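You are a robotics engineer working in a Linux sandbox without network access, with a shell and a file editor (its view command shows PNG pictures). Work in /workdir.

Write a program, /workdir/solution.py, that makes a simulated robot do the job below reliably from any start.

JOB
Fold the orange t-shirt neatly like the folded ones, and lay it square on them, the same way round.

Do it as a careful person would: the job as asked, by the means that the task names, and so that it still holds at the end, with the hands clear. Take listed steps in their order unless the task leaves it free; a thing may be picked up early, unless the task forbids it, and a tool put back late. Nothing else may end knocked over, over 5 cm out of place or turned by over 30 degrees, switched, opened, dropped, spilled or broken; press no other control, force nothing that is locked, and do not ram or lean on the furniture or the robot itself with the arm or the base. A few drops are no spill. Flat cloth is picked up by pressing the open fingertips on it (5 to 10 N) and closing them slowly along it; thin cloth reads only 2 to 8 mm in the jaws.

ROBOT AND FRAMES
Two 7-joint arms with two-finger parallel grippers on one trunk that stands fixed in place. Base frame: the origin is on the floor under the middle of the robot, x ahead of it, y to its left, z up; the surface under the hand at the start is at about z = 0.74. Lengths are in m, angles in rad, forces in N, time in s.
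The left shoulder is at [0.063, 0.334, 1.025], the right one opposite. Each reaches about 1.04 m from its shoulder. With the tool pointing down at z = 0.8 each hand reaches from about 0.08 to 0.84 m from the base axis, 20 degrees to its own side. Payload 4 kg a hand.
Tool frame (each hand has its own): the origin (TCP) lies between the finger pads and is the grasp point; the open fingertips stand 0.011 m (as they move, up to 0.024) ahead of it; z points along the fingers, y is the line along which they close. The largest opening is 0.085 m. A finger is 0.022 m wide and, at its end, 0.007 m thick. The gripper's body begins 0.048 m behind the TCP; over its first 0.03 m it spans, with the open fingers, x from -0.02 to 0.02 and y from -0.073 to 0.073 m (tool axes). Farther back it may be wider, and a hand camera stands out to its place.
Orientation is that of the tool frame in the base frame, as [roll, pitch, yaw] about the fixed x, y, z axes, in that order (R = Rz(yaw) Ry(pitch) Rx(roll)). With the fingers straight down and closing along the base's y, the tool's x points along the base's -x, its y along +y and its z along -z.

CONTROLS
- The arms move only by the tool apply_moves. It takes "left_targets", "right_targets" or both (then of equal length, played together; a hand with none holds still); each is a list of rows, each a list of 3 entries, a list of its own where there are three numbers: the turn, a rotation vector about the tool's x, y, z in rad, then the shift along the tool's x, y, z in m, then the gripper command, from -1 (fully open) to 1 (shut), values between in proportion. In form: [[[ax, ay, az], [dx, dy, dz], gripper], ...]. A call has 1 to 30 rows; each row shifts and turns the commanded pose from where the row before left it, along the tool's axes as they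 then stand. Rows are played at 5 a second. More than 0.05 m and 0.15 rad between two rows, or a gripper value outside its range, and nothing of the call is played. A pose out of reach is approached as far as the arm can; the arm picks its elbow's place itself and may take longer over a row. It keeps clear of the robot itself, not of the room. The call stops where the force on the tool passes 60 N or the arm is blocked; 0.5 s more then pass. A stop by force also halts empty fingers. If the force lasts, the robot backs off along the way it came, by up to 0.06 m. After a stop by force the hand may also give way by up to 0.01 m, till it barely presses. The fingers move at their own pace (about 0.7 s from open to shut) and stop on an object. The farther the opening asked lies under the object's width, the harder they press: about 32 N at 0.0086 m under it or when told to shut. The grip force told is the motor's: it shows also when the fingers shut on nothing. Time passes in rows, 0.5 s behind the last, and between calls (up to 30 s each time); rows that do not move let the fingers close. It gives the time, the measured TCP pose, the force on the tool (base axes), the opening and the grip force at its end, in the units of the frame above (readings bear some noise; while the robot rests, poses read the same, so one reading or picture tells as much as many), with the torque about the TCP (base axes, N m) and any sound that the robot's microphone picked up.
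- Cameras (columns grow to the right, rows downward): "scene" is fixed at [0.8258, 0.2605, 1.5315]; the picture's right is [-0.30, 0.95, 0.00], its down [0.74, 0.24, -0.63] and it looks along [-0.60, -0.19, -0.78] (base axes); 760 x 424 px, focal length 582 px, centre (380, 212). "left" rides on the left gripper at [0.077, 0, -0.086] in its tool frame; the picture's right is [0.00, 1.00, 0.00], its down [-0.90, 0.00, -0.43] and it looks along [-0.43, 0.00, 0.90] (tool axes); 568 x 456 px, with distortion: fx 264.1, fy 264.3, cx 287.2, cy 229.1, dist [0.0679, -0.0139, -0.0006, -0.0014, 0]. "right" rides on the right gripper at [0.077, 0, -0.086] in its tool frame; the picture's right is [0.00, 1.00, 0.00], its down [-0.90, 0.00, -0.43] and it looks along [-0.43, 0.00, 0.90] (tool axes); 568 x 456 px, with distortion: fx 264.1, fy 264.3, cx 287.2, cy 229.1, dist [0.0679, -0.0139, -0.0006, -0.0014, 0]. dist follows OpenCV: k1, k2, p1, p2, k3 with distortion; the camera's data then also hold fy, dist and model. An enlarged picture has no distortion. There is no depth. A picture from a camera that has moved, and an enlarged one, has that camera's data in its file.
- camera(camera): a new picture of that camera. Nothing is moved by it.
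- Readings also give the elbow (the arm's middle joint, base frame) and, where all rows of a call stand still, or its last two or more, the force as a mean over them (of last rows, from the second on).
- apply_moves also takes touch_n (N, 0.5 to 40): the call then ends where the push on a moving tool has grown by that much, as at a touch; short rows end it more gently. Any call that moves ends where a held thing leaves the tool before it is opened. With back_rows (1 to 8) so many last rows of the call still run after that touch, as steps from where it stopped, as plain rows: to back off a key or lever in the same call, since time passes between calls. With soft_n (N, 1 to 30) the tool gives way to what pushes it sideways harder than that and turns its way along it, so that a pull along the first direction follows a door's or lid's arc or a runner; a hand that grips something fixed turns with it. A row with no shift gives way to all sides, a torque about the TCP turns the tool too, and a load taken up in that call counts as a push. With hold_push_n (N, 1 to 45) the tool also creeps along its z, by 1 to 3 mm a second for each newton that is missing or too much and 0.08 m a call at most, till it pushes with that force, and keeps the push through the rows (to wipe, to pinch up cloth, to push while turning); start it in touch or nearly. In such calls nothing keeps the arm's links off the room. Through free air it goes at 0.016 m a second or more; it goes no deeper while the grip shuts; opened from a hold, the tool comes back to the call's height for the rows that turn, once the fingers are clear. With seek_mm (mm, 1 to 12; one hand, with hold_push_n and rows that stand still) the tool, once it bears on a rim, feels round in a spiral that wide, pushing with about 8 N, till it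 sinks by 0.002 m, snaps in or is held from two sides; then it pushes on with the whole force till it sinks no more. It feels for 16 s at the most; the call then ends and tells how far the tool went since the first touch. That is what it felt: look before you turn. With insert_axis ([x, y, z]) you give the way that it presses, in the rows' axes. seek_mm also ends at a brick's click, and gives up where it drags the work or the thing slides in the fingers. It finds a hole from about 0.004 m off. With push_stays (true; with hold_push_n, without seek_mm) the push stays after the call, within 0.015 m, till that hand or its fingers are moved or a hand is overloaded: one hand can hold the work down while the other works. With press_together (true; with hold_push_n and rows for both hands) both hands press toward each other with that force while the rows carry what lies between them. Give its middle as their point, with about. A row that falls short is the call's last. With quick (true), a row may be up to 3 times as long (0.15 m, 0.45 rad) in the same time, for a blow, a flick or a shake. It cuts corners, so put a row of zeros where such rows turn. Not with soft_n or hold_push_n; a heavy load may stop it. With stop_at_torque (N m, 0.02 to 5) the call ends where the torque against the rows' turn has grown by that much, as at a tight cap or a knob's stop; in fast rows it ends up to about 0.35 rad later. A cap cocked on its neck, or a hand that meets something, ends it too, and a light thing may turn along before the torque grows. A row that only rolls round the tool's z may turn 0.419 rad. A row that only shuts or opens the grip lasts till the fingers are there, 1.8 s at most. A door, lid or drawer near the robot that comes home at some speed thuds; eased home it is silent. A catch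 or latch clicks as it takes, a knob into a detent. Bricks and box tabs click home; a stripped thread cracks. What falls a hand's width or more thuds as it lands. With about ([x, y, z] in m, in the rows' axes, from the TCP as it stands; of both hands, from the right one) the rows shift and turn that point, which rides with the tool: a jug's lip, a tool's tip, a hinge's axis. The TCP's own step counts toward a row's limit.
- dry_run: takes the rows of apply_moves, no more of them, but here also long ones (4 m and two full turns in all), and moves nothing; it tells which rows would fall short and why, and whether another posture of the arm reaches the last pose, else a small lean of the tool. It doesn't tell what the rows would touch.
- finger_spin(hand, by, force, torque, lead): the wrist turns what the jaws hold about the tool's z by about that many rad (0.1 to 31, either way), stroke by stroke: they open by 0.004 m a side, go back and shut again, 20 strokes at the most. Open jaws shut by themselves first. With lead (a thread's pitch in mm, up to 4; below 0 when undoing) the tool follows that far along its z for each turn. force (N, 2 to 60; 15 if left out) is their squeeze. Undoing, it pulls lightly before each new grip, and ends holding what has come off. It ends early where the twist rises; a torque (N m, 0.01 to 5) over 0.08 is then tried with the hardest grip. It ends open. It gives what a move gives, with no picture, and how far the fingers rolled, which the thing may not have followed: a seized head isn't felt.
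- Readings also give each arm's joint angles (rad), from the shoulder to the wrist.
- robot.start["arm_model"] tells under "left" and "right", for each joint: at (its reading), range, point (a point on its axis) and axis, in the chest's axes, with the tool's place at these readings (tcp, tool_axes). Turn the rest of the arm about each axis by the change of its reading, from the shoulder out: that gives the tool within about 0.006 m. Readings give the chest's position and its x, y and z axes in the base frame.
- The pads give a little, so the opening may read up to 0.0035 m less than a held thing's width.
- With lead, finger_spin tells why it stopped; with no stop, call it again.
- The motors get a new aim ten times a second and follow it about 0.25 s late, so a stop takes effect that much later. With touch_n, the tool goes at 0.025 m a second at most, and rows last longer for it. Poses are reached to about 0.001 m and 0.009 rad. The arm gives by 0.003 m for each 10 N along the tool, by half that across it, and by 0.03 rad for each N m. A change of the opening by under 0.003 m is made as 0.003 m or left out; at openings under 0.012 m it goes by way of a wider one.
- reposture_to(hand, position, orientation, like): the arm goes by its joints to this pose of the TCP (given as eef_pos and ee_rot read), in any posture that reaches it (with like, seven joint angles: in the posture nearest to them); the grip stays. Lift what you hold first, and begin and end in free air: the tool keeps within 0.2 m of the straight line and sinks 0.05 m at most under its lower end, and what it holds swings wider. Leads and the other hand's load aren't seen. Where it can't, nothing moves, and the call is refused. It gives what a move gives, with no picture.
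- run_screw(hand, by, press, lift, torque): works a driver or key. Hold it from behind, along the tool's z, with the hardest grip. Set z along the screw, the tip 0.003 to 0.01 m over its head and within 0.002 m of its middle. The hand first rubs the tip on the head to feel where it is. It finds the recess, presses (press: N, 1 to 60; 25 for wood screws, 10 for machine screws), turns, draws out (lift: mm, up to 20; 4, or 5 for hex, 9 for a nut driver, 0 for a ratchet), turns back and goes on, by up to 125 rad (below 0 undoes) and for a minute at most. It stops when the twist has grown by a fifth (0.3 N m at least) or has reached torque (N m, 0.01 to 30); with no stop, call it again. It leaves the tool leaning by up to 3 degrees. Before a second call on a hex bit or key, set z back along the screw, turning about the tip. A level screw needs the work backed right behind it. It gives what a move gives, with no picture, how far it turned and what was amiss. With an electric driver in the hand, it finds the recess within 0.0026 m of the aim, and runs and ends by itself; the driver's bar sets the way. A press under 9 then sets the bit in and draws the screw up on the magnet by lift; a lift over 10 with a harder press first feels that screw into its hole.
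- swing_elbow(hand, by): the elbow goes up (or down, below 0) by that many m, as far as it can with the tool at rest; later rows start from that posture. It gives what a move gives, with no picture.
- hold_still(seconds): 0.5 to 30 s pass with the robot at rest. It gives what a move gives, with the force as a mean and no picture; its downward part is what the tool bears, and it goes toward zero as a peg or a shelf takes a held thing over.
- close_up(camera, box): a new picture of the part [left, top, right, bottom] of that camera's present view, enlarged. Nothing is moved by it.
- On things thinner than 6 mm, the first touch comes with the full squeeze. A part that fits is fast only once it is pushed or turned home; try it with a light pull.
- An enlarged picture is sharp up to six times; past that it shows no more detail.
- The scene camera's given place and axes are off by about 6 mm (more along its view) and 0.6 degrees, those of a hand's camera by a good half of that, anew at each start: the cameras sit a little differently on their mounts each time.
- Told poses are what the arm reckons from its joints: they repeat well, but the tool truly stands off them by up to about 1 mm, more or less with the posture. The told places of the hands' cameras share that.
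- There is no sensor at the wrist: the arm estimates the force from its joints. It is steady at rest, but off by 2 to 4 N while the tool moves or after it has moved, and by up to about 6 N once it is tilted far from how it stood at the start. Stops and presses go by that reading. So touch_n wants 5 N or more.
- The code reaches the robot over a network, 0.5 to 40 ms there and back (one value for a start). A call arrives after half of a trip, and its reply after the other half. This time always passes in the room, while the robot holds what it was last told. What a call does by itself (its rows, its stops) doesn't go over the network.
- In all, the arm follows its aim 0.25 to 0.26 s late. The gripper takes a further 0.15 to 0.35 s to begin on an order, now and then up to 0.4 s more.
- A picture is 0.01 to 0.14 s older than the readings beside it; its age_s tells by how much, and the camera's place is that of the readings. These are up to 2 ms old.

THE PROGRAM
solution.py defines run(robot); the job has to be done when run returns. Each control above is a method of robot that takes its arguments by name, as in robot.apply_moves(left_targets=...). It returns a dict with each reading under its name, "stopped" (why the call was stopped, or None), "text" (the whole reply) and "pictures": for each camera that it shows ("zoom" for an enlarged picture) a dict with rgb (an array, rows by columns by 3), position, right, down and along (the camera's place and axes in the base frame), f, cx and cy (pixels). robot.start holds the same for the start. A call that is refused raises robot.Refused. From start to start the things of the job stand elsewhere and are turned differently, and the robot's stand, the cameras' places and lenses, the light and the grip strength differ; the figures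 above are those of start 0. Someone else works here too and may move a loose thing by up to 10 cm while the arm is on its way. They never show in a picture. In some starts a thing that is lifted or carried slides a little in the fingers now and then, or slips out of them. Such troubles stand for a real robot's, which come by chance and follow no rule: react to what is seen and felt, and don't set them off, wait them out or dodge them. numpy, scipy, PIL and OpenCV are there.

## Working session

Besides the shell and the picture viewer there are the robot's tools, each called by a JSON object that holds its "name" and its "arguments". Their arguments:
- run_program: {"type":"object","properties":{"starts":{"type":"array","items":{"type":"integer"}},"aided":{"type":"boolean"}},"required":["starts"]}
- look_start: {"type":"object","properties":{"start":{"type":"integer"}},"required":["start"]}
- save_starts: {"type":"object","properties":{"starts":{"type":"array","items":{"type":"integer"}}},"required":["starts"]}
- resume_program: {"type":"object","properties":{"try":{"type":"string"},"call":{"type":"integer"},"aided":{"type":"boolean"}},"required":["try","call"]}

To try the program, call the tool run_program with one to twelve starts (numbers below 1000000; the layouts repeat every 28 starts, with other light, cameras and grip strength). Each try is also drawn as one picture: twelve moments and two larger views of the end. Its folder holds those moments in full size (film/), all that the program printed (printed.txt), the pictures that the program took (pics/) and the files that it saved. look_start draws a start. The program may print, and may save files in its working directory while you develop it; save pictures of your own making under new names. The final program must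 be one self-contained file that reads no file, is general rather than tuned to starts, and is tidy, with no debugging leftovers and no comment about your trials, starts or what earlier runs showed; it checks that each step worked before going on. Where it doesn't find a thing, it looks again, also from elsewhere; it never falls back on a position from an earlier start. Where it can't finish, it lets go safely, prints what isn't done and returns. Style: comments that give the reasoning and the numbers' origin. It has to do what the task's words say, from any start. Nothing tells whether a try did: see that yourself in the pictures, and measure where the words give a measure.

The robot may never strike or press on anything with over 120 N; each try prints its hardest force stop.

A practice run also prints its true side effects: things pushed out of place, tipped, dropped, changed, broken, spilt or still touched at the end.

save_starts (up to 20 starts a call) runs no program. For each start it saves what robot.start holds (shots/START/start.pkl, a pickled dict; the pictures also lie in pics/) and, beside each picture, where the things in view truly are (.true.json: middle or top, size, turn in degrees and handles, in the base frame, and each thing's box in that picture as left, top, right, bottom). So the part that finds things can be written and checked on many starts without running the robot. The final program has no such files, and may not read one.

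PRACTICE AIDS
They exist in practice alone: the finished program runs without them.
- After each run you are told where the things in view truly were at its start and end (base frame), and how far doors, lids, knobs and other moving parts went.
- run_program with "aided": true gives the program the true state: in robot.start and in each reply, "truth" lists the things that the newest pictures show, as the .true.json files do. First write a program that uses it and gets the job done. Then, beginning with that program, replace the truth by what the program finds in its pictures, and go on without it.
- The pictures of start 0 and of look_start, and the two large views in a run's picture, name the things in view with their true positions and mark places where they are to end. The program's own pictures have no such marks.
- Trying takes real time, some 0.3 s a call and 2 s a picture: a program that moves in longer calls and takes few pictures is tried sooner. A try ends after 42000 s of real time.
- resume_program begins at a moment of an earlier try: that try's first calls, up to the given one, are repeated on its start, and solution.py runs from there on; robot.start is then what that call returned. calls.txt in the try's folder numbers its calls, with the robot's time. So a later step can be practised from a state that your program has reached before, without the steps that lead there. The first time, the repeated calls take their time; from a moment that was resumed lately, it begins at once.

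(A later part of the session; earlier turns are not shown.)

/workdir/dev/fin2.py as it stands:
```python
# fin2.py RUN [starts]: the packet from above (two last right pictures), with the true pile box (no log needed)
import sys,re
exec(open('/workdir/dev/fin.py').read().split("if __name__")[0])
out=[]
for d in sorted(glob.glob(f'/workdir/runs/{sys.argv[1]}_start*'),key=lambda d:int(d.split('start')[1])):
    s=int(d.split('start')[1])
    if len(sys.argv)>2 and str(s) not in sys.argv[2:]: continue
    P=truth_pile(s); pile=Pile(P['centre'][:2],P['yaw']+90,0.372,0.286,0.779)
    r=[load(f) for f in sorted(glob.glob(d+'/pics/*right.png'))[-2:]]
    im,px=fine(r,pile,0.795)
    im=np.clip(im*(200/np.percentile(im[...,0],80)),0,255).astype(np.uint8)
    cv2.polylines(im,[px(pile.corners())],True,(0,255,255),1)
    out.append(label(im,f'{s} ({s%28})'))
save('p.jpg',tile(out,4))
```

{"name": "run_program", "arguments": {"starts": [6071,6072,6073,6075,6059,6063,6067,6055,6061,6062,6066,6085]}}

```text
start 6071: the program ran to its end; ended at 257 s after 137 calls; force stops 0; side effects: none; picture: runs/046_start6071/film.png
truly, at the start (base frame, m): orange t-shirt middle [0.508, 0.094, 0.764], its own corners (two of the hem, then the upper outer ends) [[0.355, 0.187, 0.742], [0.294, 0.095, 0.755], [0.562, -0.096, 0.741], [0.438, 0.181, 0.775]], the middle of its top edge [0.663, 0.093, 0.742], 27% lying open; folded orange t-shirt middle [0.5, -0.356, 0.769], turned -98.0 degrees; folded orange t-shirt middle [0.504, -0.368, 0.749], turned -100.0 degrees
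truly, at the end (base frame, m): orange t-shirt middle [0.495, -0.359, 0.792], its own corners (two of the hem, then the upper outer ends) [[0.649, -0.289, 0.781], [0.631, -0.391, 0.781], [0.56, -0.373, 0.78], [0.524, -0.403, 0.803]], the middle of its top edge [0.673, -0.375, 0.781], 28% lying open; folded orange t-shirt middle [0.5, -0.356, 0.769], turned -98.0 degrees
The shirt lies folded on the pile.

start 6072: the program ran to its end; ended at 256 s after 138 calls; force stops 0; side effects: none; picture: runs/046_start6072/film.png
truly, at the start (base frame, m): orange t-shirt middle [0.496, 0.158, 0.764], its own corners (two of the hem, then the upper outer ends) [[0.357, 0.27, 0.742], [0.284, 0.187, 0.755], [0.525, -0.037, 0.741], [0.438, 0.254, 0.775]], the middle of its top edge [0.649, 0.137, 0.742], 27% lying open; folded orange t-shirt middle [0.501, -0.309, 0.769], turned -92.0 degrees; folded orange t-shirt middle [0.506, -0.321, 0.749], turned -95.0 degrees
truly, at the end (base frame, m): orange t-shirt middle [0.491, -0.312, 0.792], its own corners (two of the hem, then the upper outer ends) [[0.663, -0.231, 0.781], [0.592, -0.314, 0.781], [0.54, -0.321, 0.78], [0.543, -0.361, 0.799]], the middle of its top edge [0.664, -0.321, 0.781], 27% lying open; folded orange t-shirt middle [0.501, -0.309, 0.769], turned -92.0 degrees
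The shirt lies folded on the pile.

start 6073: the program ran to its end; ended at 242 s after 134 calls; force stops 0; side effects: none; picture: runs/046_start6073/film.png
truly, at the start (base frame, m): orange t-shirt middle [0.568, 0.157, 0.764], its own corners (two of the hem, then the upper outer ends) [[0.412, 0.247, 0.742], [0.354, 0.154, 0.755], [0.626, -0.031, 0.741], [0.495, 0.243, 0.775]], the middle of its top edge [0.722, 0.16, 0.742], 27% lying open; folded orange t-shirt middle [0.56, -0.287, 0.769], turned -92.0 degrees; folded orange t-shirt middle [0.566, -0.298, 0.749], turned -94.0 degrees
truly, at the end (base frame, m): orange t-shirt middle [0.555, -0.292, 0.791], its own corners (two of the hem, then the upper outer ends) [[0.712, -0.243, 0.781], [0.693, -0.348, 0.781], [0.59, -0.308, 0.78], [0.612, -0.345, 0.79]], the middle of its top edge [0.729, -0.277, 0.781], 29% lying open; folded orange t-shirt middle [0.56, -0.287, 0.769], turned -92.0 degrees
The shirt lies folded on the pile.

start 6075: the program ran to its end; ended at 254 s after 137 calls; force stops 0; side effects: none; picture: runs/046_start6075/film.png
truly, at the start (base frame, m): orange t-shirt middle [0.514, 0.156, 0.764], its own corners (two of the hem, then the upper outer ends) [[0.362, 0.252, 0.742], [0.299, 0.161, 0.755], [0.564, -0.034, 0.741], [0.445, 0.245, 0.775]], the middle of its top edge [0.668, 0.153, 0.742], 27% lying open; folded orange t-shirt middle [0.505, -0.284, 0.769], turned -81.0 degrees; folded orange t-shirt middle [0.51, -0.282, 0.749], turned -84.0 degrees
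truly, at the end (base frame, m): orange t-shirt middle [0.493, -0.287, 0.792], its own corners (two of the hem, then the upper outer ends) [[0.638, -0.191, 0.781], [0.605, -0.283, 0.791], [0.556, -0.272, 0.78], [0.539, -0.332, 0.797]], the middle of its top edge [0.665, -0.255, 0.781], 28% lying open; folded orange t-shirt middle [0.505, -0.284, 0.769], turned -81.0 degrees
The shirt lies folded on the pile.

start 6059: the program ran to its end; ended at 271 s after 145 calls; force stops 0; side effects: none; picture: runs/046_start6059/film.png
truly, at the start (base frame, m): orange t-shirt middle [0.61, 0.335, 0.764], its own corners (two of the hem, then the upper outer ends) [[0.457, 0.43, 0.742], [0.395, 0.34, 0.755], [0.661, 0.145, 0.741], [0.54, 0.424, 0.775]], the middle of its top edge [0.764, 0.333, 0.742], 27% lying open; folded orange t-shirt middle [0.615, -0.103, 0.769], turned -99.0 degrees; folded orange t-shirt middle [0.618, -0.113, 0.749], turned -101.0 degrees
truly, at the end (base frame, m): orange t-shirt middle [0.614, -0.106, 0.791], its own corners (two of the hem, then the upper outer ends) [[0.799, -0.058, 0.781], [0.745, -0.162, 0.781], [0.662, -0.07, 0.79], [0.686, -0.088, 0.78]], the middle of its top edge [0.784, -0.141, 0.782], 28% lying open; folded orange t-shirt middle [0.615, -0.103, 0.769], turned -99.0 degrees
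The shirt lies folded on the pile.

start 6063: the program ran to its end; ended at 279 s after 144 calls; force stops 0; side effects: none; picture: runs/046_start6063/film.png
truly, at the start (base frame, m): orange t-shirt middle [0.57, 0.497, 0.764], its own corners (two of the hem, then the upper outer ends) [[0.425, 0.603, 0.742], [0.356, 0.517, 0.755], [0.607, 0.304, 0.741], [0.507, 0.591, 0.775]], the middle of its top edge [0.724, 0.483, 0.742], 27% lying open; folded orange t-shirt middle [0.604, 0.052, 0.769], turned -80.0 degrees; folded orange t-shirt middle [0.609, 0.053, 0.749], turned -83.0 degrees
truly, at the end (base frame, m): orange t-shirt middle [0.587, 0.051, 0.791], its own corners (two of the hem, then the upper outer ends) [[0.728, 0.14, 0.784], [0.743, 0.023, 0.788], [0.627, 0.096, 0.791], [0.644, 0.08, 0.781]], the middle of its top edge [0.763, 0.062, 0.783], 28% lying open
The shirt lies folded on the pile.

start 6067: the program ran to its end; ended at 278 s after 146 calls; force stops 0; side effects: none; picture: runs/046_start6067/film.png
truly, at the start (base frame, m): orange t-shirt middle [0.466, 0.391, 0.764], its own corners (two of the hem, then the upper outer ends) [[0.308, 0.475, 0.742], [0.252, 0.38, 0.755], [0.531, 0.205, 0.741], [0.391, 0.474, 0.775]], the middle of its top edge [0.621, 0.399, 0.742], 27% lying open; folded orange t-shirt middle [0.524, -0.039, 0.769], turned -91.0 degrees; folded orange t-shirt middle [0.53, -0.049, 0.749], turned -94.0 degrees
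truly, at the end (base frame, m): orange t-shirt middle [0.51, -0.046, 0.792], its own corners (two of the hem, then the upper outer ends) [[0.658, -0.001, 0.791], [0.629, -0.094, 0.786], [0.569, -0.033, 0.796], [0.555, -0.045, 0.78]], the middle of its top edge [0.687, -0.036, 0.781], 28% lying open; folded orange t-shirt middle [0.524, -0.039, 0.769], turned -91.0 degrees
The shirt lies folded on the pile.

start 6055: the program ran to its end; ended at 251 s after 136 calls; force stops 0; side effects: none; picture: runs/046_start6055/film.png
truly, at the start (base frame, m): orange t-shirt middle [0.573, 0.064, 0.764], its own corners (two of the hem, then the upper outer ends) [[0.424, 0.164, 0.742], [0.359, 0.075, 0.755], [0.618, -0.127, 0.741], [0.507, 0.155, 0.775]], the middle of its top edge [0.727, 0.057, 0.742], 27% lying open; folded orange t-shirt middle [0.539, -0.369, 0.769], turned -87.0 degrees; folded orange t-shirt middle [0.544, -0.374, 0.749], turned -89.0 degrees
truly, at the end (base frame, m): orange t-shirt middle [0.529, -0.371, 0.792], its own corners (two of the hem, then the upper outer ends) [[0.686, -0.257, 0.781], [0.661, -0.366, 0.79], [0.591, -0.378, 0.78], [0.567, -0.407, 0.803]], the middle of its top edge [0.71, -0.353, 0.781], 29% lying open; folded orange t-shirt middle [0.539, -0.369, 0.769], turned -87.0 degrees
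The shirt lies folded on the pile.

start 6061: the program ran to its end; ended at 258 s after 138 calls; force stops 0; side effects: none; picture: runs/046_start6061/film.png
truly, at the start (base frame, m): orange t-shirt middle [0.569, 0.112, 0.764], its own corners (two of the hem, then the upper outer ends) [[0.416, 0.204, 0.742], [0.355, 0.113, 0.755], [0.624, -0.078, 0.741], [0.499, 0.199, 0.775]], the middle of its top edge [0.724, 0.111, 0.742], 27% lying open; folded orange t-shirt middle [0.618, -0.347, 0.769], turned -98.0 degrees; folded orange t-shirt middle [0.621, -0.358, 0.749], turned -101.0 degrees
truly, at the end (base frame, m): orange t-shirt middle [0.607, -0.344, 0.793], its own corners (two of the hem, then the upper outer ends) [[0.776, -0.295, 0.781], [0.738, -0.358, 0.781], [0.665, -0.379, 0.78], [0.659, -0.369, 0.808]], the middle of its top edge [0.776, -0.368, 0.783], 28% lying open
The shirt lies folded on the pile.

start 6062: the program ran to its end; ended at 260 s after 142 calls; force stops 0; side effects: none; picture: runs/046_start6062/film.png
truly, at the start (base frame, m): orange t-shirt middle [0.508, -0.006, 0.764], its own corners (two of the hem, then the upper outer ends) [[0.359, 0.094, 0.742], [0.294, 0.005, 0.755], [0.553, -0.197, 0.741], [0.441, 0.085, 0.775]], the middle of its top edge [0.662, -0.013, 0.742], 27% lying open; folded orange t-shirt middle [0.53, -0.454, 0.769], turned -69.0 degrees; folded orange t-shirt middle [0.534, -0.464, 0.749], turned -72.0 degrees
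truly, at the end (base frame, m): orange t-shirt middle [0.522, -0.456, 0.794], its own corners (two of the hem, then the upper outer ends) [[0.64, -0.365, 0.782], [0.652, -0.409, 0.78], [0.572, -0.445, 0.78], [0.602, -0.469, 0.799]], the middle of its top edge [0.681, -0.397, 0.781], 27% lying open; folded orange t-shirt middle [0.53, -0.454, 0.769], turned -69.0 degrees
The shirt lies folded on the pile.

start 6066: the program ran to its end; ended at 244 s after 134 calls; force stops 0; side effects: none; picture: runs/046_start6066/film.png
truly, at the start (base frame, m): orange t-shirt middle [0.544, 0.0, 0.764], its own corners (two of the hem, then the upper outer ends) [[0.406, 0.116, 0.742], [0.332, 0.035, 0.755], [0.568, -0.195, 0.741], [0.487, 0.098, 0.775]], the middle of its top edge [0.696, -0.024, 0.742], 27% lying open; folded orange t-shirt middle [0.564, -0.453, 0.769], turned -83.0 degrees; folded orange t-shirt middle [0.569, -0.453, 0.749], turned -85.0 degrees
truly, at the end (base frame, m): orange t-shirt middle [0.554, -0.455, 0.793], its own corners (two of the hem, then the upper outer ends) [[0.709, -0.362, 0.781], [0.699, -0.456, 0.781], [0.613, -0.46, 0.78], [0.62, -0.495, 0.798]], the middle of its top edge [0.72, -0.431, 0.785], 27% lying open; folded orange t-shirt middle [0.564, -0.453, 0.769], turned -83.0 degrees
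The shirt lies folded on the pile.

start 6085: the program ran to its end; ended at 244 s after 136 calls; force stops 0; side effects: none; picture: runs/046_start6085/film.png
truly, at the start (base frame, m): orange t-shirt middle [0.509, 0.091, 0.764], its own corners (two of the hem, then the upper outer ends) [[0.37, 0.203, 0.742], [0.297, 0.121, 0.755], [0.538, -0.104, 0.741], [0.451, 0.187, 0.775]], the middle of its top edge [0.662, 0.069, 0.742], 27% lying open; folded orange t-shirt middle [0.489, -0.334, 0.769], turned -78.0 degrees; folded orange t-shirt middle [0.494, -0.335, 0.749], turned -81.0 degrees
truly, at the end (base frame, m): orange t-shirt middle [0.477, -0.339, 0.793], its own corners (two of the hem, then the upper outer ends) [[0.62, -0.221, 0.781], [0.596, -0.321, 0.781], [0.527, -0.339, 0.78], [0.534, -0.368, 0.806]], the middle of its top edge [0.645, -0.301, 0.781], 28% lying open; folded orange t-shirt middle [0.489, -0.334, 0.769], turned -78.0 degrees
The shirt lies folded on the pile.
```

```bash
cd /workdir; cmp solution.py dev/final.py && echo same; python dev/wid.py 046 2>/dev/null | cut -c1-200; python dev/meas.py 046 2>/dev/null; python dev/fin2.py 046
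```

```text
same
046 6055 L 7 flat h -2.1 edges 234 228 w 461 sh -35 -34 | doubled h  0.0 edges 242 255 w 496 sh -33 -31 diff   2
046 6059 L11 flat h  0.8 edges 236 236 w 471 sh -38 -28 | doubled h -1.0 edges 247 245 w 491 sh -27 -28 diff  -1
046 6061 L13 flat h  0.2 edges 234 229 w 462 sh -42 -29 | doubled h  0.5 edges 247 247 w 493 sh -26 -28 diff  -2
046 6062 L14 flat h  1.0 edges 234 231 w 464 sh -35 -26 | doubled h  0.0 edges 255 240 w 494 sh -33 -31 diff   2
046 6063 L15 flat h  3.5 edges 239 237 w 475 sh -35 -38 | doubled h -3.1 edges 242 255 w 496 sh -27 -26 diff   1
046 6066 L18 flat h -0.8 edges 239 234 w 472 sh -35 -27 | doubled h  0.0 edges 254 241 w 494 sh -18 -28 diff -10
046 6067 L19 flat h -1.1 edges 239 232 w 470 sh -37 -31 | doubled h  0.0 edges 247 244 w 490 sh -43 -33 diff  10
046 6071 L23 flat h -0.4 edges 235 232 w 466 sh -40 -30 | doubled h  0.0 edges 237 260 w 496 sh -39 -29 diff  10
046 6072 L24 flat h  0.8 edges 243 239 w 481 sh -36 -28 | doubled h  0.0 edges 254 249 w 502 sh -30 -27 diff   3
046 6073 L25 flat h  1.0 edges 232 233 w 464 sh -33 -28 | doubled h  1.1 edges 259 nan w nan sh -26 -26 diff   0
046 6075 L27 flat h  0.3 edges 236 233 w 468 sh -37 -29 | doubled h  0.0 edges 242 251 w 492 sh -37 -23 diff  14
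046 6085 L 9 flat h  1.2 edges 237 231 w 467 sh -37 -30 | doubled h  1.1 edges 251 244 w 494 sh -29 -24 diff   5
6055 pile L 133 R 144 B 179 F 176 | out L    8[   6   12] R    0[  -2    4] B    0[  -2    5] collar    9   10 | w 12 l 8 max out 16
6059 pile L 135 R 143 B 182 F 175 | out L    4[  -2    9] R    5[   0   12] B   -4[  -7   -2] collar   14  -10 | w 12 l 10 max out 32
6061 pile L 137 R 141 B 179 F 173 | out L   11[   5   14] R   -2[  -4    2] B   -1[  -6    8] collar   -1    4 | w 11 l -3 max out 16
6062 pile L 134 R 141 B 179 F 176 | out L    4[   0    7] R   -3[  -5   -1] B    0[  -5    8] collar    2   -0 | w 2 l 0 max out 13
6063 pile L 135 R 144 B 180 F 175 | out L   14[   2   21] R    2[  -3    7] B   -4[  -6    4] collar   -0  -13 | w 16 l -4 max out 21
6066 pile L 136 R 140 B 176 F 176 | out L    8[   4   12] R   -2[  -4    2] B   -4[  -7    1] collar   -1   -0 | w 8 l -5 max out 17
6067 pile L 134 R 141 B 178 F 175 | out L    2[  -2   10] R    8[  -4   10] B    2[   0    8] collar    5   11 | w 12 l 8 max out 19
6071 pile L 133 R 142 B 176 F 172 | out L    6[   0   10] R   -2[  -4    4] B   -2[  -6    4] collar   11    3 | w 7 l 8 max out 16
6072 pile L 134 R 142 B 180 F 174 | out L    2[   0    6] R   -2[  -4    4] B   -4[  -6    6] collar    4   -5 | w 5 l -1 max out 13
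6073 pile L 134 R 143 B 179 F 176 | out L    6[   2    8] R   12[   2   20] B   -6[  -7   -2] collar   10   14 | w 22 l 4 max out 24
6075 pile L 136 R 144 B 183 F 178 | out L    6[   0    9] R   -2[  -5    0] B    0[  -2    8] collar    4    5 | w 4 l 5 max out 20
6085 pile L 137 R 143 B 182 F 177 | out L    6[   4    9] R   -2[  -4    2] B   -1[  -8    9] collar    0    1 | w 6 l -2 max out 13
```

View /workdir/v/p.jpg

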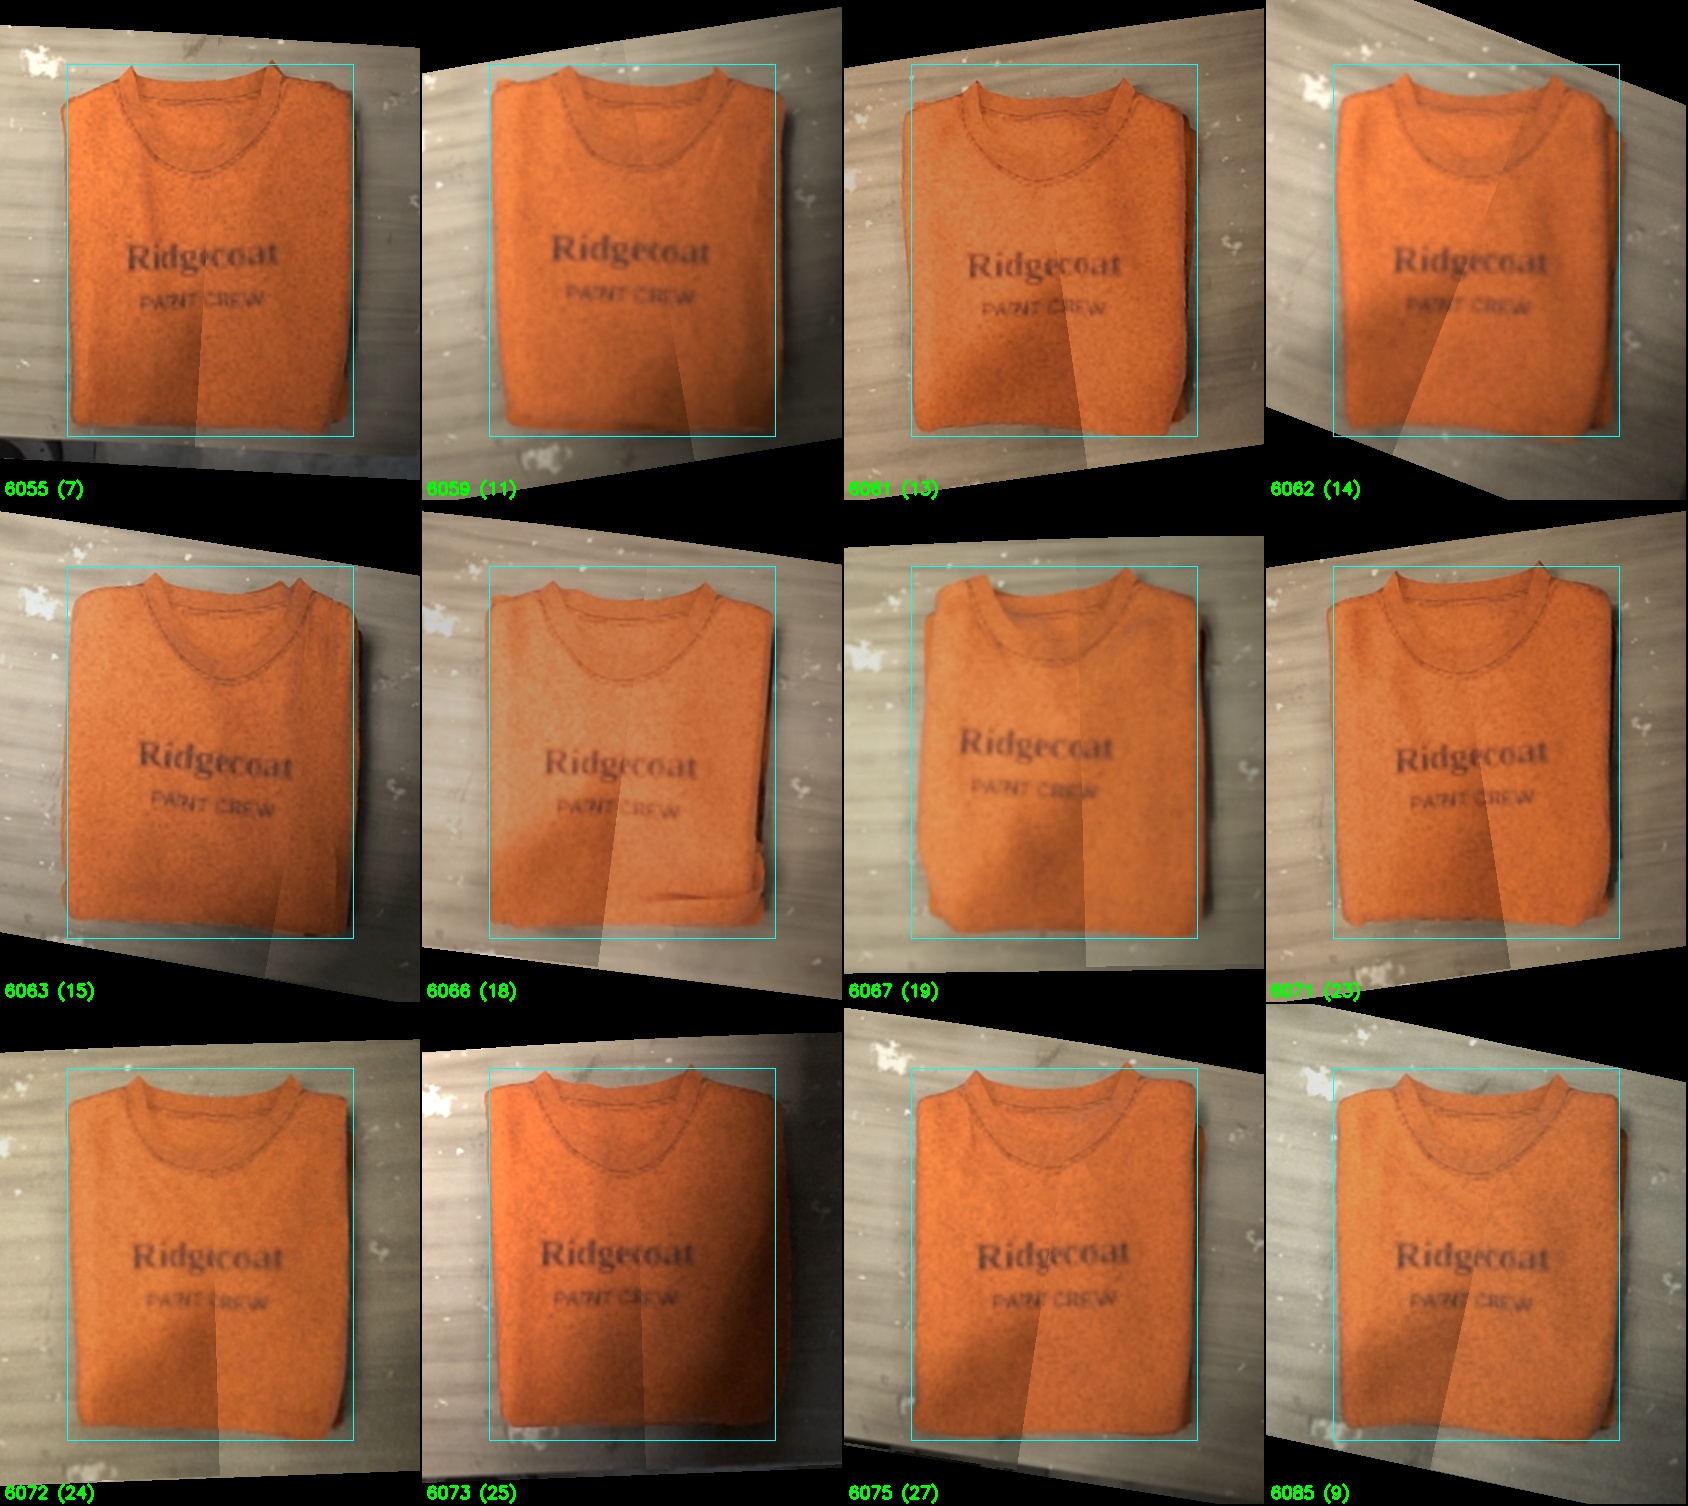

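```bash
cd /workdir && cmp solution.py dev/final.py && echo "same as dev/final.py"; cat dev/old/src_046/[a-z]_*.py | cmp - solution.py && echo "same as the source of batch 046"; python3 -c "import ast;ast.parse(open('solution.py').read());print('parses')"; wc -l solution.py; grep -nE "open\(|imwrite|imread|pickle|truth|np\.load|np\.save" solution.py || echo "no file access, no use of the truth"
```

```text
same as dev/final.py
same as the source of batch 046
parses
1111 solution.py
no file access, no use of the truth
```

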